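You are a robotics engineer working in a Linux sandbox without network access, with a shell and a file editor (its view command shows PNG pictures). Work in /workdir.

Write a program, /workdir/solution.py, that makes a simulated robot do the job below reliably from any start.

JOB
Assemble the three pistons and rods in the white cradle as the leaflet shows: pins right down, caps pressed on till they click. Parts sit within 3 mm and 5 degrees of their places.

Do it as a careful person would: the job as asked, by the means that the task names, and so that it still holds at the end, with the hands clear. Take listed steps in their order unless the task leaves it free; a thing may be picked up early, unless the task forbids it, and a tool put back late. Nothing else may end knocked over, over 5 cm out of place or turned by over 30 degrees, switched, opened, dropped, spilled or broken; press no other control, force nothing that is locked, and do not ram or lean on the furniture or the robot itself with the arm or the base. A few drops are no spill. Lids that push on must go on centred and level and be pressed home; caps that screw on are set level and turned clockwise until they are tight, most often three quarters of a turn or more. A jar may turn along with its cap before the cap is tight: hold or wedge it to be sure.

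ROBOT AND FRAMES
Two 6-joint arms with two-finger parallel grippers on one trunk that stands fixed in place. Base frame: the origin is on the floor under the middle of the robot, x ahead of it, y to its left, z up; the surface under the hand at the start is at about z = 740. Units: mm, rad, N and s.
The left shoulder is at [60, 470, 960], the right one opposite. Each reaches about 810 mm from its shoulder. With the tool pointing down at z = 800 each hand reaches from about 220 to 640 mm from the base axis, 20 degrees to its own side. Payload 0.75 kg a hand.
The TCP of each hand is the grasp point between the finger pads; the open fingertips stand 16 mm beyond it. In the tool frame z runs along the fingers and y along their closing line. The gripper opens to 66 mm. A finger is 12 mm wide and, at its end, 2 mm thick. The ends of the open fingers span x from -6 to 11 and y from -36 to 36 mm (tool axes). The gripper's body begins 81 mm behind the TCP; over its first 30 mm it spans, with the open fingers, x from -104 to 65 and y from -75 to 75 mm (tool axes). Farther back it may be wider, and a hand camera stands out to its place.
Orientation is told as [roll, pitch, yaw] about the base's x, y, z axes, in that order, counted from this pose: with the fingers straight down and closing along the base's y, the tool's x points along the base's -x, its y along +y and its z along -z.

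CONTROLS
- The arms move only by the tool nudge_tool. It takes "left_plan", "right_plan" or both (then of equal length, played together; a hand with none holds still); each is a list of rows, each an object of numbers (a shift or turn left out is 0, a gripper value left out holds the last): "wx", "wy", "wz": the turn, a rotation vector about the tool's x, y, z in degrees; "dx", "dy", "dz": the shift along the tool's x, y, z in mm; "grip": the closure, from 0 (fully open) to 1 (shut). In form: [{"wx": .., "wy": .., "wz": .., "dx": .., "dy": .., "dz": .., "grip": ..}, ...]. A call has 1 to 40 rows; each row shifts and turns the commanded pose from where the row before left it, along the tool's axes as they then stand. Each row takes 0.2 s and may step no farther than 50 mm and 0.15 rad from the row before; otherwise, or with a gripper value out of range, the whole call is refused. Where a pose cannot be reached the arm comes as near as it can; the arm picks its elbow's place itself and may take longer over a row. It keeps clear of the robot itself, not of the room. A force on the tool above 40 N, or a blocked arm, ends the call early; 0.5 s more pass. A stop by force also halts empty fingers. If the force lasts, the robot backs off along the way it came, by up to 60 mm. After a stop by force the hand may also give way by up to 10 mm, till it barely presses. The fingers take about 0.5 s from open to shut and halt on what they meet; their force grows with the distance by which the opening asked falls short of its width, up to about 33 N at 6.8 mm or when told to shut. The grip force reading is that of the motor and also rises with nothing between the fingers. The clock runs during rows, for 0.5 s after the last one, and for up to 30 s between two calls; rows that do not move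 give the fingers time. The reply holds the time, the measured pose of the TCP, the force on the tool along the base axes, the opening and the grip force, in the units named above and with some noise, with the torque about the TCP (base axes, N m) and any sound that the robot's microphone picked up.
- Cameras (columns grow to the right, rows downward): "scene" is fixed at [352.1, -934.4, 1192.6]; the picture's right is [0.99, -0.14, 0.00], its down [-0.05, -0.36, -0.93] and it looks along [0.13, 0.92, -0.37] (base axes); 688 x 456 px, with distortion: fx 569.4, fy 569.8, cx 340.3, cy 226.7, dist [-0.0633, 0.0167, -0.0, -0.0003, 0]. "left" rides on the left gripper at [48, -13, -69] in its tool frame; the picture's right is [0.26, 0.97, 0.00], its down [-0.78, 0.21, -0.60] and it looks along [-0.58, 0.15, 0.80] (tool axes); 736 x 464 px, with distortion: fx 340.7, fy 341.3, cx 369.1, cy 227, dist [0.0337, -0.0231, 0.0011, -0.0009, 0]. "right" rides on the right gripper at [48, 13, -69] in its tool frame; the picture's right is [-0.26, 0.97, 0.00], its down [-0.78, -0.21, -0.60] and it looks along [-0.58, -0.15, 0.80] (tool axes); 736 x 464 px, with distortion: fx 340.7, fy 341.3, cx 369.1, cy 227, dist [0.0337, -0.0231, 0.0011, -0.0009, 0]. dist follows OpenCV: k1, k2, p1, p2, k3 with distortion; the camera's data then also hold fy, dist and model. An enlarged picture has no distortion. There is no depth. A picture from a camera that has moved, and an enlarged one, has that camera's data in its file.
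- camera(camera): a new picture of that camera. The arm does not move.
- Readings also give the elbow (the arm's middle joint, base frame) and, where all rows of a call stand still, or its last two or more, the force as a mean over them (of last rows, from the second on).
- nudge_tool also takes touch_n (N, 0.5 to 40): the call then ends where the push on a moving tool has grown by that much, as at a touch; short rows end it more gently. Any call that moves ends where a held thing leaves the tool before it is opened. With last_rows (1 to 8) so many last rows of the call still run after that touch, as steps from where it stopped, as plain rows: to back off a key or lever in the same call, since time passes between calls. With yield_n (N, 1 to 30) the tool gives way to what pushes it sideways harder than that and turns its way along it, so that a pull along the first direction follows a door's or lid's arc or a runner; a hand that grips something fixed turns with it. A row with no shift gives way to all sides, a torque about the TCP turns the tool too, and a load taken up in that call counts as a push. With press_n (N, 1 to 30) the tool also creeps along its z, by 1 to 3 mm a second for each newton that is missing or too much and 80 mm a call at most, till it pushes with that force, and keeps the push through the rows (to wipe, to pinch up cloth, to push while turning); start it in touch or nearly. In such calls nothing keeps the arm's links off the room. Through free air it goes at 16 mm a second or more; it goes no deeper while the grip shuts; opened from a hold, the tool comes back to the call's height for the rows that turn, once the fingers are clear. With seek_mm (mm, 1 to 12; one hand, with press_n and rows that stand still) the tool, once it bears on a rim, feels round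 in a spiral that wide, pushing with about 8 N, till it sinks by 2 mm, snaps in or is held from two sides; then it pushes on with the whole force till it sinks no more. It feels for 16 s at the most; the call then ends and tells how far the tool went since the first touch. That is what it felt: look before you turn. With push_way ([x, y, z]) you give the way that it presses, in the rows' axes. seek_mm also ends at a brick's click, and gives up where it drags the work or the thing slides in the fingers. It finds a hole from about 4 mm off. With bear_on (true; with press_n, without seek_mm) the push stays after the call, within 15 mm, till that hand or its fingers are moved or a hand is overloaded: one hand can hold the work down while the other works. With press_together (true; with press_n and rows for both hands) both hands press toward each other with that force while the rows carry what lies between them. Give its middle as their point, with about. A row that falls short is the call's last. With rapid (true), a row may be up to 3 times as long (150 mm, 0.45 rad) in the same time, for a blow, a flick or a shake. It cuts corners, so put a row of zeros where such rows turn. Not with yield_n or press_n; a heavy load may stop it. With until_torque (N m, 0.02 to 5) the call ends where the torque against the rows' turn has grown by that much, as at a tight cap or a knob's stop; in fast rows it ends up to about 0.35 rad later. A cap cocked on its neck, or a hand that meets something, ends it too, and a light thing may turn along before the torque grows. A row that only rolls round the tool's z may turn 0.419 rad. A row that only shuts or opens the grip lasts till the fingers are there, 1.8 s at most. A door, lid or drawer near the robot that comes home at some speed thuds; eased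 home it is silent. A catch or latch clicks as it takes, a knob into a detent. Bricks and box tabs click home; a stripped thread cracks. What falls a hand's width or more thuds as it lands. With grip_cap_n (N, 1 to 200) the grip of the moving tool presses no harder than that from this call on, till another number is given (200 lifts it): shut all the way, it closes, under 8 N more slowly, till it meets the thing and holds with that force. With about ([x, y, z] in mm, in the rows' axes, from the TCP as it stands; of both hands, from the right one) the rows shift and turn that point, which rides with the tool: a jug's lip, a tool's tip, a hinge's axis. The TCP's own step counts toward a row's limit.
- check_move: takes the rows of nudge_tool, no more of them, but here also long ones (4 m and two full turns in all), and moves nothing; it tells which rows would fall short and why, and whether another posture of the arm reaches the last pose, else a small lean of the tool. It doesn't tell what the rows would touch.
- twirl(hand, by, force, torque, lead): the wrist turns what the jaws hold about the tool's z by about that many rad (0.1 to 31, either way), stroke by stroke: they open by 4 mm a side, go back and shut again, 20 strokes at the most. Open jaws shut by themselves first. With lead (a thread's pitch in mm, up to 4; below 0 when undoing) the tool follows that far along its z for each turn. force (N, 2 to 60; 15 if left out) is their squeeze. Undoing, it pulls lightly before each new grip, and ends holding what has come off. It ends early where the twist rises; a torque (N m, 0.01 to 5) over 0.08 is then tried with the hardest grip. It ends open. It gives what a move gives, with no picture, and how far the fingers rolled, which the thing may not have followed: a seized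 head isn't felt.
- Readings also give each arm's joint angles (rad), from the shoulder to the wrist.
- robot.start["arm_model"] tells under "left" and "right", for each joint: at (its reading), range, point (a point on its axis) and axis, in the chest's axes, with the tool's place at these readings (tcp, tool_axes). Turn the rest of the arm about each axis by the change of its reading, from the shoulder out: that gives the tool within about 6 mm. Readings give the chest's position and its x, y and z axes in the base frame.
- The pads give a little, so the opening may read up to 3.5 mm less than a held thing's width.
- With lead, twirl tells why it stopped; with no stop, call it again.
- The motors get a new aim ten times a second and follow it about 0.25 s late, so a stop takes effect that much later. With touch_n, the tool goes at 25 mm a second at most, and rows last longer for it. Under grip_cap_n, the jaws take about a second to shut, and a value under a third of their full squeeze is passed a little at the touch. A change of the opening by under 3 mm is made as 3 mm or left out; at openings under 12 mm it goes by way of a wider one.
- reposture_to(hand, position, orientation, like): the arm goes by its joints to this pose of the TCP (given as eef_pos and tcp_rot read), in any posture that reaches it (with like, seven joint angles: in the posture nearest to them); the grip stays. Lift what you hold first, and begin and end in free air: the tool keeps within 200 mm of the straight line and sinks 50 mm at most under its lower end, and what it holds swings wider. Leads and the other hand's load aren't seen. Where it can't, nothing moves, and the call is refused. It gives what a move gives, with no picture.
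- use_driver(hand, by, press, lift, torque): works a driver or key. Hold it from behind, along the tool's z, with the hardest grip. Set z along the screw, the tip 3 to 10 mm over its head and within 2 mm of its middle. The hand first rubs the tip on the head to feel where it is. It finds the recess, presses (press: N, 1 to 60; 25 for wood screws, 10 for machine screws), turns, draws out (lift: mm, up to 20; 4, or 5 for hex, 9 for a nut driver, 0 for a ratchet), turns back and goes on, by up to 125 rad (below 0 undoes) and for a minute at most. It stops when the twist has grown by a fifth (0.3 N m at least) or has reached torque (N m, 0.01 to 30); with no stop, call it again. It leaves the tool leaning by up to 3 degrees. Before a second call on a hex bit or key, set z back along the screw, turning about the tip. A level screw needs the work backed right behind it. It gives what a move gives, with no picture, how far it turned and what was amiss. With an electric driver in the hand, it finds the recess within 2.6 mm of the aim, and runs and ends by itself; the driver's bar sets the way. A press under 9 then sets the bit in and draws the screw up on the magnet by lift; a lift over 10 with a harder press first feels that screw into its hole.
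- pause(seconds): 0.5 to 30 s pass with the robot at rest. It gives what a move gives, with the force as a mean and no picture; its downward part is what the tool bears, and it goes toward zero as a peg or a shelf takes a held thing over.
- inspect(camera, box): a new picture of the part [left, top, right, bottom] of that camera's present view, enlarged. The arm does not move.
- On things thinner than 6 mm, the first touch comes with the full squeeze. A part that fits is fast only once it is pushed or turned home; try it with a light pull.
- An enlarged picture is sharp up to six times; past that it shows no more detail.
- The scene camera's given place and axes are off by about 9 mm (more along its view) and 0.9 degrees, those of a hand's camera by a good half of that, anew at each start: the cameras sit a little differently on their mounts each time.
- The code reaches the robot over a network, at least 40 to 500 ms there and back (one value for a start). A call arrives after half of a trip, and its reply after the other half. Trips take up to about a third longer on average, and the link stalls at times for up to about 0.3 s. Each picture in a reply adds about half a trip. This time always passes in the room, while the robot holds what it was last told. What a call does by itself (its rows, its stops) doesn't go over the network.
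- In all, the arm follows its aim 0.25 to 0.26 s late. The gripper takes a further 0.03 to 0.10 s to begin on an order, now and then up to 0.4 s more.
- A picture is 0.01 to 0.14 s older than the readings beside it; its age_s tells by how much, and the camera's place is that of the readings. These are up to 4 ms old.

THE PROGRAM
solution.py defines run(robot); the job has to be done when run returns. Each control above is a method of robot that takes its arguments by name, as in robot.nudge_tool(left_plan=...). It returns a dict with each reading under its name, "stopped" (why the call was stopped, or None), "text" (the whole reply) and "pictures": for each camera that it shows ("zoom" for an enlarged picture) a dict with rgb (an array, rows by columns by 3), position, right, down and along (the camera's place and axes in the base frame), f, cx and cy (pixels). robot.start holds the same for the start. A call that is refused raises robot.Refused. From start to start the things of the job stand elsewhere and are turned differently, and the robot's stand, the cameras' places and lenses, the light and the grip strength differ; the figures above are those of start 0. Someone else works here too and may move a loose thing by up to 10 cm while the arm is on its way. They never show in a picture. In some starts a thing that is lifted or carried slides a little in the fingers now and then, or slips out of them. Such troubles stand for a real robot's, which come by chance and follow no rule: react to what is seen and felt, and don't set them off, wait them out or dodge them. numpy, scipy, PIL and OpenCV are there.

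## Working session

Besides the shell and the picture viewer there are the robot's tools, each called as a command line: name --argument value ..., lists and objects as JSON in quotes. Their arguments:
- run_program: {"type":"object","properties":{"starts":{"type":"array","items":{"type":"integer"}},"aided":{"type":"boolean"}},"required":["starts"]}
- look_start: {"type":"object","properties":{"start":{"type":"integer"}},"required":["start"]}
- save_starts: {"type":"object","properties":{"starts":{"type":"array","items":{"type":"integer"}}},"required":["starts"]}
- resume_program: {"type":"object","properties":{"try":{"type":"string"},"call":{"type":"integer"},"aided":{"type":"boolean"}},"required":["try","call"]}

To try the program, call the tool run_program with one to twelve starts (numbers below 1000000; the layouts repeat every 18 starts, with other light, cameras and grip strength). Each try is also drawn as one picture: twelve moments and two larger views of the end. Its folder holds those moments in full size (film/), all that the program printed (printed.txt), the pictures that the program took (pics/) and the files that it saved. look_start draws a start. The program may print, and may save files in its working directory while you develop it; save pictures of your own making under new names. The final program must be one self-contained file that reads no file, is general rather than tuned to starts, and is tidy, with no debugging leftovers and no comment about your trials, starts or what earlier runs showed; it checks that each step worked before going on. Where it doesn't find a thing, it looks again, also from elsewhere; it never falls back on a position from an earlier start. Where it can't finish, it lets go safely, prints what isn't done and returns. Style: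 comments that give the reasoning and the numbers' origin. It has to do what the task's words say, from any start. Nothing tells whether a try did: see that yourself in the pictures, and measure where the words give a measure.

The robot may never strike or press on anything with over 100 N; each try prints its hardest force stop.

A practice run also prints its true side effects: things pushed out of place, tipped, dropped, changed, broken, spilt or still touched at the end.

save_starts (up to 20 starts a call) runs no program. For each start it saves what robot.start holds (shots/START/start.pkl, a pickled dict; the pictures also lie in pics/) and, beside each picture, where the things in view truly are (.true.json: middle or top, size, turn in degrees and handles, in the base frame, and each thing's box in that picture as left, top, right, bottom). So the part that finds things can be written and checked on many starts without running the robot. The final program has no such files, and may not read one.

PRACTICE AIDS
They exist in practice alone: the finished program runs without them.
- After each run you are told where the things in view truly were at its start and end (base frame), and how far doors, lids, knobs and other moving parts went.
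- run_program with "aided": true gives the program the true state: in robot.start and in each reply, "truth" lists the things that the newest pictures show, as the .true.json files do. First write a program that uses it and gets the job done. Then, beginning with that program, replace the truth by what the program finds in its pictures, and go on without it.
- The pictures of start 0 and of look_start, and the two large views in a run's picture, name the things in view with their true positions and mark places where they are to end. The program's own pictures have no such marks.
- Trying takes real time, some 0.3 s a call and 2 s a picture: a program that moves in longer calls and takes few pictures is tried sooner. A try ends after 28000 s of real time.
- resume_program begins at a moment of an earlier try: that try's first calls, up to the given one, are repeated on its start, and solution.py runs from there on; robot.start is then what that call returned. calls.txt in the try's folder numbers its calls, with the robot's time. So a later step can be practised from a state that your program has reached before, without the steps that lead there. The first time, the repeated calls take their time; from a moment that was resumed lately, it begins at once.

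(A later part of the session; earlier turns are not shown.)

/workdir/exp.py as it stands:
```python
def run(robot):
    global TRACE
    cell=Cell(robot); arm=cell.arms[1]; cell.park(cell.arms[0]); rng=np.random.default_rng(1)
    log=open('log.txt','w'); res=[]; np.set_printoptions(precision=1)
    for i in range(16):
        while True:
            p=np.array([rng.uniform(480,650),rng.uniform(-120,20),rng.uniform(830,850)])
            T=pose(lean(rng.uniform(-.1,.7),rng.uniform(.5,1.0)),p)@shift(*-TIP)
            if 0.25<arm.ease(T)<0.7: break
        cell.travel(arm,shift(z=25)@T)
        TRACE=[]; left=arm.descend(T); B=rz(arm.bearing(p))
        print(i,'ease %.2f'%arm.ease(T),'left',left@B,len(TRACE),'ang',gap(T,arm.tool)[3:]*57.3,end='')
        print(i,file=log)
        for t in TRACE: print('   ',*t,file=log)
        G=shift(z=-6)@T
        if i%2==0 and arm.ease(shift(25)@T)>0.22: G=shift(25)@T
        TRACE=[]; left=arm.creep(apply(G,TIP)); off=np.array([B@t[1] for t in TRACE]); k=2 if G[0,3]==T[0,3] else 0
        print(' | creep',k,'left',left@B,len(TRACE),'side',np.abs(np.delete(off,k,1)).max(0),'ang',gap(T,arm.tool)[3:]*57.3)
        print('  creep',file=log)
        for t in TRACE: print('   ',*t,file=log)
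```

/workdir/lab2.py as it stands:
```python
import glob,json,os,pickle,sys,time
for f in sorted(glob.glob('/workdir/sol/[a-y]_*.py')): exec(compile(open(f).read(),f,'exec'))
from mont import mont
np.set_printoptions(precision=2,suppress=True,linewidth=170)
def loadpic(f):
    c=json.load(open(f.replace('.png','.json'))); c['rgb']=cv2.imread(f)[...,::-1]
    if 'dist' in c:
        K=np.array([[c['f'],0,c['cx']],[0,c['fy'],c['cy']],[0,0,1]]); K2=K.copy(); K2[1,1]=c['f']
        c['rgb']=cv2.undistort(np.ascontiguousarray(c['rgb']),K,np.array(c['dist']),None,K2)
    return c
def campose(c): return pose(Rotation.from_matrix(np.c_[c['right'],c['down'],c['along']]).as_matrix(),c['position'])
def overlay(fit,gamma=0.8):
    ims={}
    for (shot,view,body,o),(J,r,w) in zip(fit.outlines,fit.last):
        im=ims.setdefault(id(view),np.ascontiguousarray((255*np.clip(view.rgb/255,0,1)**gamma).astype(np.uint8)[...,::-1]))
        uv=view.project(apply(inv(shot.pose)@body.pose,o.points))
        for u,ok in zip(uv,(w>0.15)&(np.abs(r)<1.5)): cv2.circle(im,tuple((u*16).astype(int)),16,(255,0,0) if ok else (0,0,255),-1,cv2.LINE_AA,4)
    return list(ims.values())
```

run_program --starts '[0]'

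```text
start 0: the program ran to its end; ended at 235 s after 248 calls; force stops 0; side effects: none; picture: runs/021_start0/film.png
truly, at the start (base frame, mm): piston middle [571.0, 422.0, 779.0], turned -83.0 degrees; connecting rod middle [641.0, -169.0, 748.0], turned -83.0 degrees; gudgeon pin middle [445.0, 344.0, 763.0], turned -83.0 degrees; piston middle [582.0, 332.0, 779.0], turned -83.0 degrees; connecting rod middle [696.0, -252.0, 748.0], turned -97.0 degrees; gudgeon pin middle [451.0, 296.0, 763.0], turned -83.0 degrees; piston middle [593.0, 243.0, 779.0], turned -83.0 degrees; connecting rod middle [640.0, -374.0, 748.0], turned -62.0 degrees; gudgeon pin middle [457.0, 249.0, 763.0], turned -83.0 degrees; big-end cap middle [388.0, -166.0, 748.0], turned -94.0 degrees; big-end cap middle [579.0, -249.0, 748.0], turned -90.0 degrees; big-end cap middle [518.0, -374.0, 748.0], turned -107.0 degrees
truly, at the end (base frame, mm): piston middle [571.0, 422.0, 779.0], turned -83.0 degrees; connecting rod middle [641.0, -169.0, 748.0], turned -83.0 degrees; gudgeon pin middle [445.0, 344.0, 763.0], turned -83.0 degrees; piston middle [582.0, 332.0, 779.0], turned -83.0 degrees; connecting rod middle [696.0, -252.0, 748.0], turned -97.0 degrees; gudgeon pin middle [451.0, 296.0, 763.0], turned -83.0 degrees; piston middle [593.0, 243.0, 779.0], turned -83.0 degrees; connecting rod middle [640.0, -374.0, 748.0], turned -62.0 degrees; gudgeon pin middle [457.0, 249.0, 763.0], turned -83.0 degrees; big-end cap middle [388.0, -166.0, 748.0], turned -94.0 degrees; big-end cap middle [579.0, -249.0, 748.0], turned -90.0 degrees; big-end cap middle [518.0, -374.0, 748.0], turned -107.0 degrees; leaflet middle [811.0, 43.0, 873.0], turned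 -81.0 degrees
0 ease 0.64 left [-0.1 -0.3 -0.6] 4 ang [0.2 0.6 0.2] | creep 0 left [ 0.  -0.2 -0.3] 11 side [1.1 0.9] ang [ 0.1  0.3 -0. ]
1 ease 0.46 left [ 0.2  0.3 -0.7] 6 ang [-0.1  0.4 -0.1] | creep 2 left [-1.9  0.3  0.5] 4 side [1.8 1.6] ang [-0.2  0.  -0.3]
2 ease 0.67 left [-0.6 -0.4 -0.3] 6 ang [ 0.2  0.3 -0.1] | creep 0 left [ 0.4 -0.3  0.9] 10 side [1.6 1.7] ang [-0.1  0.3 -0.1]
3 ease 0.58 left [-0.1 -0.3  1.8] 8 ang [-0.1  0.   0.3] | creep 2 left [-1.5 -0.3 -7.5] 8 side [3.  2.1] ang [-0.3  0.1  0.1]
4 ease 0.61 left [-0.1  0.8  1. ] 6 ang [-0.3  0.1  0.2] | creep 0 left [0.  0.7 2.1] 10 side [1.4 2.7] ang [-0.2  0.2  0.5]
5 ease 0.40 left [-0.3 -0.3  0.9] 4 ang [-0.1 -0.4  0. ] | creep 2 left [ 0.3  0.5 -0.4] 3 side [1.1 1.4] ang [0. 0. 0.]
6 ease 0.41 left [-0.2 -0.4  0.1] 5 ang [-0.   0.2 -0. ] | creep 0 left [-0.5  0.   1.5] 9 side [1.  1.7] ang [-0.1  0.1  0.2]
7 ease 0.56 left [-1.6 -0.4 -0. ] 9 ang [-0.7 -0.2  0.2] | creep 2 left [-0.9  0.8 -0.3] 4 side [2.1 2. ] ang [-0.8 -0.5  0.1]
8 ease 0.28 left [-0.4  0.2  0.5] 6 ang [-0.6 -0.1 -0.4] | creep 0 left [0.4 0.1 1.5] 13 side [1.6 1.5] ang [-0.3 -0.1  0.1]
9 ease 0.62 left [-0.8 -0.1  0.4] 6 ang [-0.1  0.1 -0.1] | creep 2 left [-0.8 -0.2  0. ] 2 side [0.5 0.7] ang [ 0.   0.  -0.2]
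10 ease 0.70 left [-2.  -0.1  0.3] 5 ang [-0.7 -0.3  0.2] | creep 0 left [-0.3 -0.1  1.6] 9 side [1.9 5.9] ang [-0.1  0.2  0.1]
11 ease 0.46 left [-0.6 -0.1 -0.5] 6 ang [-0.  -0.2  0.1] | creep 2 left [-1.6  0.8 -0.1] 4 side [2.1 0.5] ang [-0.1 -0.2  0.1]
12 ease 0.31 left [ 0.1  0.1 -0.8] 4 ang [0.2 0.2 0.3] | creep 0 left [0.3 0.3 1.3] 11 side [2.7 1.6] ang [-0.3  0.3 -0. ]
13 ease 0.51 left [-0.9 -0.1 -0.3] 5 ang [ 0.1  0.1 -0.2] | creep 2 left [-1.7 -0.6  0.3] 7 side [1.5 2.1] ang [-0.  -0.4 -0.3]
14 ease 0.38 left [-1.8 -0.1  0.1] 6 ang [ 0.  -0.2  0.2] | creep 0 left [ 0.1  0.6 -0.2] 9 side [1.5 1.4] ang [-0.1 -0.2  0.3]
15 ease 0.51 left [-0.2  0.3 -0.5] 4 ang [-0.1  0.   0.2] | creep 2 left [-0.2 -0.3 -0.3] 9 side [2.6 2.7] ang [0.3 0.1 0.2]
```

```bash
cd /workdir && head -70 $(ls -d runs/*|tail -1)/log.txt
```

```text
0
    [ 1.3 -0.8 -2. ] [ 3.  -2.2 -4.4] 0.7
    [ 1.8 -1.4 -2.4] [ 1.1 -0.5 -2.5] 0.9
    [ 0.8 -0.3 -1.8] [ 0.4 -0.3 -0.7] 1.0
    [ 0.3 -0.  -0. ] [-0.1 -0.3 -0.6] 0.8
  creep
    [ 2.  -1.9 -0. ] [ 15.4 -14.9  -0.9] -0.9
    [ 1.1 -1.6 -0. ] [ 14.9 -14.2  -0.9] 0.1
    [ 2.6 -2.8 -0. ] [ 13.1 -10.9   0. ] 0.3
    [ 2.9 -1.4  0. ] [ 11.  -10.1   0.5] 1.3
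    [ 2.9 -2.5  0. ] [ 7.3 -7.   0.2] 0.3
    [ 1.2 -1.3  0. ] [ 6.4 -5.8 -0.2] 0.6
    [ 2.4 -2.  -0. ] [ 3.4 -3.4  0.9] -0.2
    [ 1.3 -1.5  0. ] [ 2.  -1.9  0.2] -0.2
    [ 1.4 -1.3  0. ] [ 0.9 -0.9 -0.3] 0.2
    [ 0.6 -0.6 -0. ] [ 0.8 -0.8 -0.3] 1.0
    [ 0.6 -0.6 -0. ] [ 0.  -0.2 -0.3] 0.8
1
    [ 1.3 -1.4 -1.6] [ 3.6 -2.4 -5.2] -0.8
    [ 0.9  0.  -2.1] [ 1.6 -2.7 -3. ] -1.3
    [ 0.  -1.3 -1.5] [ 1.4 -0.5 -1.7] -1.8
    [ 1.  -0.3 -1.2] [ 0.8 -0.5  0.4] -1.9
    [ 0.6 -0.3  0. ] [ 0.4  0.  -0.5] -1.3
    [ 0.3  0.  -0. ] [ 0.2  0.3 -0.7] -1.4
  creep
    [ 0.   0.  -2.2] [-0.5  0.2 -6.4] 1.9
    [-0.   0.  -4.2] [-1.  -0.  -1.4] 1.1
    [-0. -0. -1.] [-2.4  0.  -1.7] 2.3
    [-0.   0.  -1.2] [-1.9  0.3  0.5] 1.3
2
    [ 1.5  1.  -2.2] [ 2.4  2.2 -4.7] 0.1
    [ 0.9  1.2 -2.5] [ 1.9  1.9 -1.7] 0.2
    [ 1.3  1.3 -1.2] [ 0.2  0.5 -0.7] 0.2
    [ 0.   0.4 -0. ] [-0.1  0.1 -1. ] 0.2
    [-0.   0.  -0.7] [-0.1 -0.2 -1. ] 0.7
    [-0.  -0.  -0.7] [-0.6 -0.4 -0.3] 0.4
  creep
    [ 2.2 -7.5 -0. ] [ 17.9 -15.6   1.1] 5.3
    [ 2.8 -3.7  0. ] [ 15.3 -11.6   0.2] 5.2
    [ 2.3 -1.4  0. ] [ 13.4 -10.6  -0. ] 5.8
    [ 2.6 -2.1  0. ] [10.4 -7.3  1.2] 4.7
    [ 1.8 -0.5  0. ] [ 8.  -7.2  1.3] 4.5
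    [ 1.5 -2.1  0. ] [ 6.3 -7.   0.4] 5.5
    [ 2.  -3.6  0. ] [ 4.8 -2.1  1.7] 5.0
    [ 2.6 -0.4  0. ] [ 1.8 -1.8  0.7] 4.8
    [ 1.3 -1.2  0. ] [ 0.7 -0.3  1. ] 4.7
    [ 0.5 -0.   0. ] [ 0.4 -0.3  0.9] 4.9
3
    [ 0.  -0.7 -2.6] [  1.4  -3.1 -11.8] 1.2
    [ 0.  -1.  -3.9] [ 0.9 -2.9 -8.7] 2.1
    [ 0.  -1.4 -3.4] [ 1.4 -1.7 -1.4] -1.5
    [ 1.1 -1.   0. ] [1.9 0.7 1.1] -4.0
    [1.3 0.  0. ] [0.9 1.2 1.5] -4.5
    [0.6 6.5 0. ] [-0.4  1.4  1.4] -6.2
    [-0.  1.  0.] [-0.4  1.5  1.6] -6.7
    [-0.   1.1  0. ] [-0.1 -0.3  1.8] -6.7
  creep
    [-0.  -0.  -2.1] [-0.1 -0.8 -2.7] 0.6
    [-0.  -0.  -1.9] [-1.  -0.9 -1.2] 1.0
    [-0.  -0.  -0.8] [-1.4 -0.9 -1.4] 2.0
    [-0. -0. -1.] [-2.5 -0.9 -1.7] 3.4
    [-1.8 -0.  -1.2] [-0.3 -0.9  5.3] -2.5
    [-0.  -6.3  3.7] [ 1.4 -1.4  6.6] -7.1
    [ 1.  -1.   4.6] [ 3.  -0.7  5.6] -10.8
    [ 2.1 -0.5  3.9] [-1.5 -0.3 -7.5] -1.5
4
    [ 0.8 -1.1 -2.4] [ 1.1 -1.5 -4.2] -1.0
    [ 0.  -0.  -1.8] [ 0.7 -1.7 -4. ] 0.4
    [ 0.5 -1.2 -2.8] [-0.1 -1.1 -3. ] 2.1
    [-0.  -0.8 -2.1] [ 0.5 -0.4 -0.1] 1.7
```

```bash
cd /workdir && wc -l sol/*.py dev.py exp.py lab2.py && cat mk.sh && cat sol/a_geometry.py sol/b_shapes.py
```

```text
  134 sol/a_geometry.py
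  122 sol/b_shapes.py
   91 sol/c_models.py
  236 sol/d_vision.py
  197 sol/e_arm.py
  200 sol/f_cell.py
   31 dev.py
   20 exp.py
   18 lab2.py
 1049 total
#!/bin/bash
# mk.sh [extra files]: builds solution.py
cd /workdir; cat sol/[a-y]_*.py "$@" > solution.py; python3 -c "import solution"
import itertools

import cv2
import numpy as np
from scipy.spatial.transform import Rotation

# ------------------------------------------------------------------------------------------------ poses
# A pose is a 4 x 4 matrix; a twist is a shift (mm) and a rotation vector (rad) in a pose's own axes.

DOWN = np.diag([-1.0, 1.0, -1.0])       # the tool's axes at roll = pitch = yaw = 0
TABLE = 740.0


def rotv(v):
    return cv2.Rodrigues(np.array(v, float))[0]


def logr(R):
    return Rotation.from_matrix(R).as_rotvec()


def rx(a):
    return rotv([a, 0, 0])


def ry(a):
    return rotv([0, a, 0])


def rz(a):
    return rotv([0, 0, a])


def pose(R=None, p=(0, 0, 0)):
    T = np.eye(4)
    if R is not None:
        T[:3, :3] = R
    T[:3, 3] = p
    return T


def shift(x=0.0, y=0.0, z=0.0):
    return pose(None, (x, y, z))


def inv(T):
    return pose(T[:3, :3].T, -T[:3, :3].T @ T[:3, 3])


def apply(T, P):
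    return np.asarray(P, float) @ T[:3, :3].T + T[:3, 3]


def twist(x):
    return pose(rotv(x[3:]), x[:3])


def gap(A, B):
    """The twist that takes pose A to pose B."""
    D = inv(A) @ B
    return np.r_[D[:3, 3], logr(D[:3, :3])]


def distance(A, B):
    """Between two poses; a turn counts as a shift at 300 mm from its axis."""
    return np.linalg.norm(gap(A, B) * spread(1, 300))


def adjoint(T):
    """Turns a twist in the axes of T into the same motion in the axes that T is given in."""
    R = T[:3, :3]
    return np.block([[R, np.cross(T[:3, 3], R.T).T], [np.zeros((3, 3)), R]])


def heading(T):
    return np.arctan2(T[1, 0], T[0, 0])


def lean(azimuth, tilt):
    """Tool axes with the fingers tilted from straight down towards an azimuth, the camera on the low side."""
    return rz(azimuth) @ ry(-tilt) @ DOWN


def spread(mm, rad):
    """Standard deviations of a twist; each of the two may be one number or three."""
    return np.r_[np.broadcast_to(mm, 3), np.broadcast_to(rad, 3)].astype(float)


# ------------------------------------------------------------------------------------------------ kinematics
# Lengths and the bend of the upper arm follow from the joints' points in robot.start["arm_model"].
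# Joint vectors leave out the third reading, which belongs to no joint.

UPPER, BEND, FORE, HAND = 305.85, 0.19595, 300.0, 199.7
SIDE = {"left": 1, "right": -1}
FLANGE = np.array([[0.0, 0, 1], [0, 1, 0], [-1, 0, 0]])


def shoulder(side):
    return np.array([60.0, 470.0 * side, 960.0])


def chain(side, q):
    """The tool's pose, and each joint's axis and a point on it."""
    waist = rz(-side * q[0])
    elbow = shoulder(side) + waist @ ry(q[1] + BEND)[:, 2] * UPPER
    fore = waist @ ry(q[1] + q[2] - np.pi / 2)
    wrist = elbow + fore[:, 0] * FORE
    hand = fore @ rx(-side * q[3]) @ ry(q[4])
    axes = np.array([-side * waist[:, 2], waist[:, 1], waist[:, 1], -side * fore[:, 0], hand[:, 1], -side * hand[:, 0]])
    points = np.array([shoulder(side), shoulder(side), elbow, wrist, wrist, wrist])
    return pose(hand @ rx(-side * q[5]) @ FLANGE, wrist + hand[:, 0] * HAND), axes, points


def forward(side, q):
    return chain(side, q)[0]


def jacobian(side, q, point):
    """Shift of a point on the tool and turn of the tool (base axes) for each joint's radian."""
    _, axes, points = chain(side, q)
    return np.c_[np.cross(axes, point - points), axes].T


def backward(side, T):
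    """Joint angles for a tool pose, elbow up; out of reach, the elbow comes out straight (at BEND)."""
    w = T[:3, 3] - T[:3, 2] * HAND - shoulder(side)
    azimuth = np.arctan2(w[1], w[0])
    elbow = np.arccos(np.clip((w @ w - UPPER ** 2 - FORE ** 2) / (2 * UPPER * FORE), -1, 1))
    upper = np.arctan2(np.hypot(w[0], w[1]), w[2]) - np.arctan2(FORE * np.sin(elbow), UPPER + FORE * np.cos(elbow))
    M = (rz(azimuth) @ ry(upper + elbow - np.pi / 2)).T @ T[:3, :3] @ FLANGE.T
    return np.array([-side * azimuth, upper - BEND, elbow + BEND, -side * np.arctan2(M[1, 0], -M[2, 0]),
                     np.arccos(np.clip(M[0, 0], -1, 1)), -side * np.arctan2(M[0, 1], M[0, 2])])


# ------------------------------------------------------------------------------------------------ shapes
# A solid is (corners, outward triangles, material of each triangle).

WOOD, WHITE, GREEN, IRON, COPPER, SHINY, BLACK, BROWN, FINGER = range(9)


def fan(P):
    """Triangles that fill a plane polygon, found by cutting off its ears."""
    P = P - P.mean(0)
    normal = np.cross(P, np.roll(P, -1, 0)).sum(0)

    def turn(a, b, c):
        return np.cross(b - a, c - a) @ normal

    left, done = list(range(len(P))), []
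    while len(left) > 3:
        for k in range(len(left)):
            ear = [left[k - 1], left[k], left[(k + 1) % len(left)]]
            a, b, c = P[ear]
            Q = P[[i for i in left if i not in ear]]
            if turn(a, b, c) > 1e-9 and not ((turn(a, b, Q) > 0) & (turn(b, c, Q) > 0) & (turn(c, a, Q) > 0)).any():
                break
        done.append(ear)
        del left[k]
    return done + [left]


def loft(rings, stuff, hollow=False):
    """The skin through rings of points: with two lids or, if hollow, closing on itself. stuff may go by band."""
    rings = np.array(rings, float)
    m, n = rings.shape[:2]
    bands = np.broadcast_to(stuff, m if hollow else m - 1)
    F = []
    for j, i in itertools.product(range(len(bands)), range(n)):
        a, b, c, d = j * n + i, j * n + (i + 1) % n, (j + 1) % m * n + (i + 1) % n, (j + 1) % m * n + i
        F += [[a, b, c], [a, c, d]]
    if not hollow:
        F += [t[::-1] for t in fan(rings[0])] + [[i + (m - 1) * n for i in t] for t in fan(rings[-1])]
    V, F = rings.reshape(-1, 3), np.array(F)
    skin = np.repeat(bands, 2 * n)
    return V, (F if np.linalg.det(V[F]).sum() > 0 else F[:, ::-1]), np.r_[skin, [bands[0]] * (len(F) - len(skin))]


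def laid(outline, axis, value):
    return np.insert(np.array(outline, float), axis, value, axis=1)


def prism(outline, axis, lo, hi, stuff):
    return loft([laid(outline, axis, lo), laid(outline, axis, hi)], stuff)


def box(x0, x1, y0, y1, z0, z1, stuff):
    return prism([(x0, y0), (x1, y0), (x1, y1), (x0, y1)], 2, z0, z1, stuff)


def arc(radius, first=0.0, last=360.0, n=32, centre=(0, 0)):
    a = np.radians(np.linspace(first, last, n, endpoint=abs(last - first) < 360))
    return radius * np.c_[np.cos(a), np.sin(a)] + centre


def lathe(profile, axis, stuff, centre=(0, 0), n=32, hollow=False):
    return loft([laid(arc(r, n=n, centre=centre), axis, h) for r, h in profile], stuff, hollow)


def moved(solids, by=(0, 0, 0), flip=(1, 1, 1)):
    return [(V * flip + by, F if np.prod(flip) > 0 else F[:, ::-1], stuff) for V, F, stuff in solids]


def paired(solids, axis=1):
    """The solids and their mirror images."""
    return solids + moved(solids, flip=1 - 2 * np.eye(3)[axis])


class Model:
    """A shape with what the pictures and the clearance checks need: triangles, edges, boxes and skin points."""

    def __init__(self, solids):
        self.tris = np.concatenate([V[F] for V, F, _ in solids])
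        self.stuff = np.concatenate([stuff for _, _, stuff in solids]).astype(int)
        self.boxes = np.array([(V.min(0), V.max(0)) for V, _, _ in solids])
        normal = np.cross(self.tris[:, 1] - self.tris[:, 0], self.tris[:, 2] - self.tris[:, 0])
        self.normal = normal / (np.linalg.norm(normal, axis=1, keepdims=True) + 1e-12)
        ends, faces, first = [], [], 0
        for V, F, _ in solids:
            owner = {(f[k - 1], f[k]): first + i for i, f in enumerate(F) for k in range(3)}
            ends += [V[[a, b]] for a, b in owner if a < b]
            faces += [(i, owner[b, a]) for (a, b), i in owner.items() if a < b]
            first += len(F)
        ends, faces = np.array(ends), np.array(faces)
        bend = (self.normal[faces[:, 0]] * self.normal[faces[:, 1]]).sum(1)
        painted = self.stuff[faces[:, 0]] != self.stuff[faces[:, 1]]
        # Edges are cut into pieces of at most 5 mm, so that a piece is either seen or not.
        kept = np.flatnonzero((bend < 0.9995) | painted)
        count = np.ceil(np.linalg.norm(ends[kept, 1] - ends[kept, 0], axis=1) / 5 + 1e-9).astype(int)
        edge = np.repeat(kept, count)
        self.piece = (ends[edge, 1] - ends[edge, 0]) / np.repeat(count, count)[:, None]
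        self.start = ends[edge, 0] + self.piece * np.concatenate([np.arange(c) for c in count])[:, None]
        self.flanks = self.normal[faces[edge]]
        self.sharp = ((bend < 0.85) | painted)[edge]
        skin = np.r_[self.tris.reshape(-1, 3), self.start, self.tris.mean(1)]
        self.skin = skin[np.unique(np.round(skin / 3), axis=0, return_index=True)[1]]
        self.middle = (self.boxes[:, 0].min(0) + self.boxes[:, 1].max(0)) / 2
        self.radius = np.linalg.norm(self.skin - self.middle, axis=1).max()


class Body:
    """A model at a pose in the base frame."""

    def __init__(self, model, at):
        self.model, self.pose = model, at

    @property
    def middle(self):
        return apply(self.pose, self.model.middle)

    def distance(self, points):
        """From each point to the nearest of the model's boxes; below zero inside one."""
        P = apply(inv(self.pose), points)[:, None]
        out = np.maximum(self.model.boxes[:, 0] - P, P - self.model.boxes[:, 1])
        return (np.linalg.norm(np.maximum(out, 0), axis=2) + np.minimum(out.max(2), 0)).min(1)
```

```bash
cd /workdir && cat sol/c_models.py sol/d_vision.py
```

```text
# ------------------------------------------------------------------------------------------------ the things
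# All sizes are in mm and were measured in enlarged pictures, by fitting these shapes to them.
# Cradle axes: x along the lanes, 0 where they end at the seats; y = 0 on the middle lane; z = 0 on the table.

PITCH = 90.0        # from lane to lane
LANE = 28.06        # height of a lane's top
AXIS = 37.0         # height of a seated piston's axis
FLAT = 19.45        # from the piston's axis to its flats
BORE = 22.5         # from the piston's skirt end to its pin hole
HALF = 8.3          # half the thickness of rod and cap
SPAN = 106.0        # from the rod's split face to its eye


def seat(foot, stuff):
    """The trough and the end stop that hold a piston, as they stand on the cradle."""
    half = [(36, foot), (36, 28.4), (30.8, 28.4), (21.4, 17.5)]
    return [prism(half + [(-y, z) for y, z in half[::-1]], 0, 0.3, 33, stuff),
            prism([(52.9, foot), (62.8, foot), (62.8, 31.4), (56, 31.4), (52.9, 26)], 1, -20, 20, stuff)]


def cradle_model():
    lip = prism([(28.46, LANE - 1), (32, LANE - 1), (32, LANE + 3.4), (30.4, LANE + 3.4), (28.46, LANE + 0.5)],
                0, -163.2, -55.5, WHITE)
    lane = [box(-163.2, 0, -32, 32, 7, LANE, WHITE)] + paired([lip]) + seat(7, WHITE)
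    bolts = [lathe([(6, 7), (5, 11)], 2, BLACK, (x, 45), 12) for x in (-153.2, 55.9)]
    plate = box(-168.4, 67.2, -134.8, 134.8, 0, 7, GREEN)
    return Model([plate] + lane + paired(moved(lane, (0, PITCH, 0)) + bolts))


def piston_model():
    """x along the axis, from the skirt end to the crown; z along the pin hole."""
    wide = np.sqrt(29 ** 2 - FLAT ** 2)
    corners = np.array([(0, -wide), (35, -wide), (35, wide), (0, wide)]) - (BORE, 0)
    a = np.sort(np.r_[np.linspace(-np.pi, np.pi, 24, endpoint=False) + 0.01, np.arctan2(corners[:, 1], corners[:, 0])])
    way = np.c_[np.cos(a), np.sin(a)]
    rim = way * (np.where(way > 0, corners[2], corners[0]) / way).min(1, keepdims=True) + (BORE, 0)
    hole = way * 7.9 + (BORE, 0)
    wall = loft([laid(rim, 2, 9.55), laid(rim, 2, FLAT), laid(hole, 2, FLAT), laid(hole, 2, 9.55)], SHINY, True)
    end = np.degrees(np.arcsin(FLAT / 29))
    cheek = prism(np.r_[arc(29, -end, end, 9), [(21, FLAT), (21, -FLAT)]], 0, 0, 35, SHINY)
    bands = [35] + [37.6 + 4.7 * i + w for i in range(3) for w in (0, 1.4)] + [52]
    crown = lathe([(29, x) for x in bands], 0, [SHINY, BLACK] * 3 + [SHINY])
    return Model(paired([wall], 2) + paired([cheek]) + [crown])


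def half_bearing(boss):
    """Half of the big end with its shell; x from the split face into the metal."""
    end = np.degrees(np.arcsin(boss / 23.7))
    iron = np.r_[[(27.5, 0), (27.5, boss)], arc(23.7, end, 180 - end, 11), [(-27.5, boss), (-27.5, 0)],
                 arc(17.1, 180, 0, 15)]
    shell = np.r_[arc(17.1, 0, 180, 15), arc(15.8, 180, 0, 15)]
    return [prism(iron[:, ::-1], 2, -HALF, HALF, IRON), prism(shell[:, ::-1], 2, -HALF, HALF, COPPER)]


def rod_model():
    """x from the split face to the eye."""
    shank = prism([(19, -10), (SPAN - 10, -7), (SPAN - 10, 7), (19, 10)], 2, -6, 6, IRON)
    eye = lathe([(11.6, -HALF), (11.6, HALF), (8.1, HALF), (8.1, -HALF)], 2, IRON, (SPAN, 0), 24, True)
    stud = lathe([(1.8, -20.5), (2.8, -19.3), (2.8, 1)], 0, IRON, (22, 0), 12)
    return Model(half_bearing(13.6) + [shank, eye] + paired([stud]))


def finger_solids(opening):
    """Tool axes. The fingers toe in by 5.6 degrees, so that only their ends are the opening apart."""
    side = np.array([(-0.7, 15.6), (9.1, 15.6), (18, -27.3), (20.1, -37.8), (27.6, -45.6), (30.5, -52), (28, -59),
                     (20, -63), (-20, -63), (-26, -55), (-21.9, -43.9)])
    inner, outer = laid(side, 1, 0.098 * (15.6 - side[:, 1])), laid(side, 1, 2.2 + 0.416 * (15.6 - side[:, 1]))
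    outer[:, 1] = np.minimum(outer[:, 1], 25)
    return paired(moved([loft([inner, outer], FINGER), box(-22, 20, 7, 24, -81, -62, FINGER)], (0, opening / 2, 0)))


def hand_model(side, opening):
    """Fingers, rail, motor, the plate on the back, and the camera on its stalk."""
    camera = prism([(65.5, -79.5), (56.5, -67.3), (44.3, -76.5), (53.5, -88.7)], 1, -10, 10, FINGER)
    return Model(finger_solids(opening) + moved([camera, box(0, 55, -5, 5, -95, -85, FINGER)], (0, -14 * side, 0))
                 + [box(-30, 24, -75, 75, -111, -81, FINGER), box(-45, 35, -35, 35, -210, -111, FINGER),
                    prism([(-30, -111), (-58, -85), (-111, -85), (-111, -124), (-30, -150)], 1, -30, 30, FINGER)])


CRADLE, PISTON, ROD = cradle_model(), piston_model(), rod_model()
CAP = Model(moved(half_bearing(13.1), flip=(-1, 1, 1)))     # x = 0 on the split face, the metal behind it
PIN = Model([lathe([(4.3, -19), (6.3, -19), (7.5, -17.8), (7.5, 17.8), (6.3, 19), (4.3, 19)], 2, SHINY, n=24,
                   hollow=True)])
# A piston's or pin's share of its rack, in the part's own axes.
PISTON_RACK = Model(moved(seat(5, BROWN) + [box(-6, 68, -45, 45, -2, 5, BROWN)],
                          (0, 0, -AXIS)))
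PIN_RACK = Model([box(-13, 13, -40, 40, -23, -5, BROWN)])
# The leaflet leans back at about 50 degrees, just behind the cradle.
LEAFLET, LEAFLET_PLACE = Model([box(0, 350, -260, 260, -4, 0, WHITE)]), pose(ry(-0.9), (80, -10, 0))


# ------------------------------------------------------------------------------------------------ fitting shapes
# Everything is measured by laying a model's edges on the edges in a picture.

class View:
    """A picture without distortion."""

    def __init__(self, picture):
        self.rgb = np.asarray(picture["rgb"], np.float32)
        self.f, self.centre = float(picture["f"]), np.array([picture["cx"], picture["cy"]], float)
        self.size = np.array(self.rgb.shape[1::-1])
        self.blurs = {}

    def project(self, P):
        return self.f * P[..., :2] / np.maximum(P[..., 2:], 1.0) + self.centre

    def rays(self, uv):
        return np.c_[(uv - self.centre) / self.f, np.ones(len(uv))]

    def inside(self, uv, margin=3):
        return ((uv > margin) & (uv < self.size - 1 - margin)).all(-1)

    def blurred(self, stride):
        if stride not in self.blurs:
            self.blurs[stride] = cv2.GaussianBlur(self.rgb, (0, 0), 0.8 * stride)
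        return self.blurs[stride]

    def sample(self, uv, stride):
        u, v = np.moveaxis(uv.astype(np.float32), -1, 0)
        return cv2.remap(self.blurred(stride), u, v, cv2.INTER_LINEAR, borderMode=cv2.BORDER_REPLICATE)


class Shot:
    """The views from one place of a camera, and the fingers that stand in them."""

    def __init__(self, at, views, fingers):
        self.pose, self.views, self.fingers = at, views, fingers

    def placed(self, bodies):
        """The bodies as (model, pose in the camera's axes); the fingers come last."""
        return [(b.model, inv(self.pose) @ b.pose) for b in bodies] + [self.fingers]


def cast(placed, rays):
    """Depth, material, normal and index of what each ray meets first; where it meets nothing, the table."""
    n = len(rays)
    depth, stuff, normal, owner = np.full(n, 1e4), np.full(n, WOOD), np.zeros((n, 3)), np.full(n, -1)
    unit = rays / np.linalg.norm(rays, axis=1, keepdims=True)
    for k, (model, T) in enumerate(placed):
        mine = np.flatnonzero(np.linalg.norm(np.cross(unit, apply(T, model.middle)), axis=1) < model.radius)
        if not len(mine):
            continue
        P, N = apply(T, model.tris), model.normal @ T[:3, :3].T
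        off = (N * P[:, 0]).sum(1)
        facing = np.flatnonzero((off < 0) & (P[..., 2].max(1) > 1))
        walls = np.cross(np.roll(P[facing], 1, 1), P[facing]).astype(np.float32)
        R = rays[mine].astype(np.float32)
        r, t = np.nonzero((R @ walls[:, 0].T <= 0) & (R @ walls[:, 1].T <= 0) & (R @ walls[:, 2].T <= 0))
        r, t = mine[r], facing[t]
        z = off[t] / np.minimum((rays[r] * N[t]).sum(1), -1e-9)
        order = np.argsort(-z)
        order = order[z[order] < depth[r[order]]]
        r, t = r[order], t[order]
        depth[r], stuff[r], normal[r], owner[r] = z[order], model.stuff[t], N[t], k
    return depth, stuff, normal, owner


class Outline:
    """Points on those edges of placed[k] that show in a view, with the material on either side."""

    def __init__(self, view, placed, k, most=400):
        model, T = placed[k]
        A, B = apply(T, model.start), apply(T, model.start + model.piece)
        front = np.einsum("ij,ikj->ik", inv(T)[:3, 3] - model.start, model.flanks) > 0
        ua, ub = view.project(A), view.project(B)
        drawn = ((front[:, 0] != front[:, 1]) | (model.sharp & front[:, 0])) & (A[:, 2] > 15)
        length = np.linalg.norm(ub - ua, axis=1) * drawn * (view.inside(ua) | view.inside(ub))
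        run = np.cumsum(length)
        step = max(3.0, run[-1] / (2 * most))
        marks = np.arange(step / 2, run[-1], step)
        i = np.searchsorted(run, marks)
        P = model.start[i] + model.piece[i] * (1 - (run[i] - marks) / length[i])[:, None]
        uv, z = view.project(apply(T, P)), apply(T, P)[:, 2]
        across = (ub - ua)[i][:, ::-1] * (1, -1) / length[i][:, None]
        hits = cast(placed, view.rays(np.r_[uv, uv - across, uv + across]))
        depth, stuff, normal, owner = (a.reshape(3, len(P), *a.shape[1:]) for a in hits)
        # Where two solids of a model meet flush there is nothing to see.
        flush = ((stuff[1] == stuff[2]) & ((normal[1] * normal[2]).sum(1) > 0.85)
                 & (np.abs(depth[1] - depth[2]) < 2 + 8 * z / view.f))
        seen = view.inside(uv, 6) & (depth[0] > z - 0.4) & (owner[1:] == k).any(0) & ~flush
        self.points, self.across, self.stuff = P[seen], across[seen], stuff[1:, seen].T
        self.border = (owner[1] != owner[2])[seen]
        self.shown = seen.sum() * step * np.median(z) / view.f if seen.any() else 0.0     # mm of edge


def ramp(value, lo, hi):
    return np.clip((value - lo) / (hi - lo), 0, 1)


def likeness(rgb, stuff):
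    """How well colours suit materials, 0 to 1; by hue wherever light and exposure may change."""
    total = rgb.sum(-1) + 12
    warm, green = (rgb[..., 0] - rgb[..., 2]) / total, (rgb[..., 1] - rgb[..., 0]) / total
    grey = ramp(warm, 0.22, 0.15) * ramp(green, -0.12, -0.06)
    table = {WOOD: ramp(total, 60, 140) * (0.5 + 0.5 * ramp(warm, 0.06, 0.12)), WHITE: grey * ramp(total, 150, 250),
             GREEN: ramp(green, 0.02, 0.08), IRON: 0.3 + 0.7 * grey, COPPER: ramp(warm, 0.02, 0.15),
             SHINY: np.ones_like(warm), BLACK: ramp(total, 520, 350), BROWN: ramp(warm, 0.08, 0.16),
             FINGER: ramp(total, 360, 260)}
    return np.choose(np.broadcast_to(stuff, warm.shape), [table[k] for k in sorted(table)])


def colour_steps():
    """For each pair of materials, the way that the colour goes from one to the other; zero where it's not sure."""
    usual = {WOOD: (190, 140, 95), WHITE: (230, 222, 195), GREEN: (55, 120, 95), IRON: (90, 86, 88),
             COPPER: (170, 95, 40), BLACK: (25, 22, 20), BROWN: (105, 62, 38), FINGER: (35, 30, 25)}
    steps = np.zeros((9, 9, 3))
    for a, b in itertools.product(usual, repeat=2):
        steps[a, b] = np.subtract(usual[b], usual[a])
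    for warm in (WOOD, BROWN, COPPER):      # iron may shine brighter than these, but never warmer
        steps[IRON, warm], steps[warm, IRON] = (1, 0, -1), (-1, 0, 1)
    for dark in (BLACK, FINGER):
        steps[dark, SHINY], steps[SHINY, dark] = 1, -1
    return steps


STEPS = colour_steps()


def match(view, outline, uv, sigma):
    """For each outline point, how many pixels across it the likeliest edge lies, and its worth from 0 to 1."""
    stride = 1 if sigma < 4 else 2 if sigma < 10 else 4
    reach = int(np.ceil(2.5 * sigma / stride)) + 2
    offsets = np.arange(-reach - 3, reach + 4) * stride
    line = uv[:, None] + offsets[None, :, None] * outline.across[:, None]
    I = view.sample(line, stride)
    slope = (I[:, 4:-2] - I[:, 2:-4]) / 2
    a, b = outline.stuff.T
    strength = np.linalg.norm(slope, axis=2) * ((slope * STEPS[a, b][:, None]).sum(2) >= 0)
    suits = likeness(I[:, :-6], a[:, None]) * likeness(I[:, 6:], b[:, None]) * view.inside(line[:, 3:-3])
    lo, mid, hi = strength[:, :-2], strength[:, 1:-1], strength[:, 2:]
    # The grain of the pictures gives slopes of up to about 2.5 grey levels a pixel.
    worth = ((mid >= lo) & (mid > hi) & (mid > 2.5)) * mid / (mid + 8) * suits[:, 1:-1]
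    offsets = offsets[4:-4]
    i, j = np.arange(len(uv)), np.argmax(worth * np.exp(-0.5 * (offsets / (sigma + 0.5)) ** 2), 1)
    peak = 0.5 * (lo - hi)[i, j] / np.minimum((lo - 2 * mid + hi)[i, j], -1e-6)
    return offsets[j] + stride * np.clip(peak, -0.5, 0.5), worth[i, j]


class Fit:
    """Moves cameras and bodies till the modelled edges lie on the pictured ones.

    loose: {shot or body: how far off it may be, as a spread in its own axes}; marks: bodies that stay, but whose
    edges hold the cameras; scene: all bodies, for what hides what; reach: how far off the edges may lie, in mm.
    Afterwards, by body: share (of its visible edges that were found) and shown (mm of them); by shot or body:
    doubt (the covariance of its pose).
    """

    def __init__(self, shots, loose, marks, scene, reach):
        self.slot = {item: slice(6 * i, 6 * i + 6) for i, item in enumerate(loose)}
        first = {item: item.pose for item in loose}
        prior = np.diag(np.concatenate([sd ** -2.0 for sd in loose.values()]))
        traced = [b for b in scene if b in loose or b in marks]
        # The search narrows by a third each round, to the 0.2 mm by which the models' sharp edges are off.
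        rounds = int(np.log(reach / 0.2) / 0.4) + 3
        for n in range(rounds):
            if n in (0, rounds // 2, rounds - 2):
                outlines = [(shot, view, body, Outline(view, shot.placed(scene), scene.index(body)))
                            for shot in shots for view in shot.views for body in traced]
                outlines = [o for o in outlines if len(o[3].points) >= 5]
            rows = [self.rows(*o, max(0.2, reach * np.exp(-0.4 * n))) for o in outlines]
            J, r, worth = (np.concatenate(a) for a in zip(*rows, (np.zeros((0, len(prior))), [], [])))
            off, x = np.concatenate([gap(first[item], item.pose) for item in loose]), np.zeros(len(prior))
            for _ in range(5):
                # Wrong matches lose their weight; ten neighbouring points count as one measurement.
                weight = worth / (1 + 2 * (r - J @ x) ** 2) ** 2 / 10
                self.info = J.T @ (J * weight[:, None])
                x = np.linalg.solve(self.info + prior, J.T @ (weight * r) - prior @ off)
            for item in loose:
                item.pose = item.pose @ twist(x[self.slot[item]])
        covariance = np.linalg.inv(self.info + prior)
        self.doubt = {item: covariance[s, s] for item, s in self.slot.items()}
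        self.shown, found = {b: 0.0 for b in traced}, {b: 0.0 for b in traced}
        for (_, _, body, outline), (J, r, worth) in zip(outlines, rows):
            self.shown[body] += outline.shown
            found[body] += outline.shown * np.mean((worth > 0.15) & (np.abs(r - J @ x) < 1.5))
        self.share = {b: found[b] / max(self.shown[b], 1e-9) for b in traced}
        self.outlines, self.last = outlines, rows

    def rows(self, shot, view, body, outline, reach):
        """One outline's equations, in units of the search's width."""
        T = inv(shot.pose) @ body.pose
        P, n = apply(T, outline.points), outline.across
        sigma = np.clip(reach * view.f / np.median(P[:, 2]), 0.8, 40)
        r, worth = match(view, outline, view.project(P), sigma)
        g = view.f / P[:, 2:] * np.c_[n, -(n * P[:, :2]).sum(1) / P[:, 2]]
        J = np.zeros((len(P), 6 * len(self.slot)))
        if shot in self.slot:
            J[:, self.slot[shot]] = -np.c_[g, np.cross(P, g)]
        if body in self.slot:
            g = g @ T[:3, :3]
            J[:, self.slot[body]] = np.c_[g, np.cross(outline.points, g)]
        return J / sigma, r / sigma, worth


def search(shot, model, poses, reach, scene=(), keep=4):
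    """Slides the model, at each of the poses, up to reach mm across the shot's last view; the best few poses.

    An edge counts for a place as far as it runs the same way as the model's edge, and against it where it
    crosses, so that clutter adds up to nothing.
    """
    view, others = shot.views[-1], shot.placed(scene)
    depth = apply(inv(shot.pose) @ poses[0], model.middle)[2]
    # Shrunk to where a pixel is a 40th of the model's radius, as the poses are only that near the truth.
    scale = min(1.0, 40 * depth / (view.f * model.radius))
    small = cv2.GaussianBlur(cv2.resize(view.rgb, None, fx=scale, fy=scale, interpolation=cv2.INTER_AREA), (0, 0), 0.7)
    slope = (cv2.Sobel(small, -1, 1, 0) + 1j * cv2.Sobel(small, -1, 0, 1)) / 8
    field = (slope ** 2).sum(2)
    field = field / (np.abs(field) + 60)
    m = int(reach * view.f * scale / max(depth, 20)) + 1
    field = np.pad(cv2.GaussianBlur(np.dstack([field.real, field.imag]).astype(np.float32), (0, 0), 1.2),
                   ((m + 1, m + 1), (m + 1, m + 1), (0, 0)))
    found = []
    for T in poses:
        local = inv(shot.pose) @ T
        outline = Outline(view, [(model, local)] + others, 0, 150)
        if len(outline.points) < 15:
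            continue
        uv = np.round((view.project(apply(local, outline.points)) + 0.5) * scale - 0.5).astype(int) + 1
        way = (outline.across @ (1, 1j)) ** 2 * np.where(outline.border, 1.0, 0.5)
        score = sum(field[v:v + 2 * m + 1, u:u + 2 * m + 1] @ np.float32([w.real, w.imag]) for (u, v), w in zip(uv, way))
        v, u = np.unravel_index(np.argmax(score), score.shape)
        middle = apply(local, model.middle)
        slide = np.array([u - m, v - m, 0]) / scale * middle[2] / view.f
        found.append((score[v, u] / np.sqrt(len(uv)), shot.pose @ shift(*slide) @ local))
    return [T for _, T in sorted(found, key=lambda f: -f[0])[:keep]]
```

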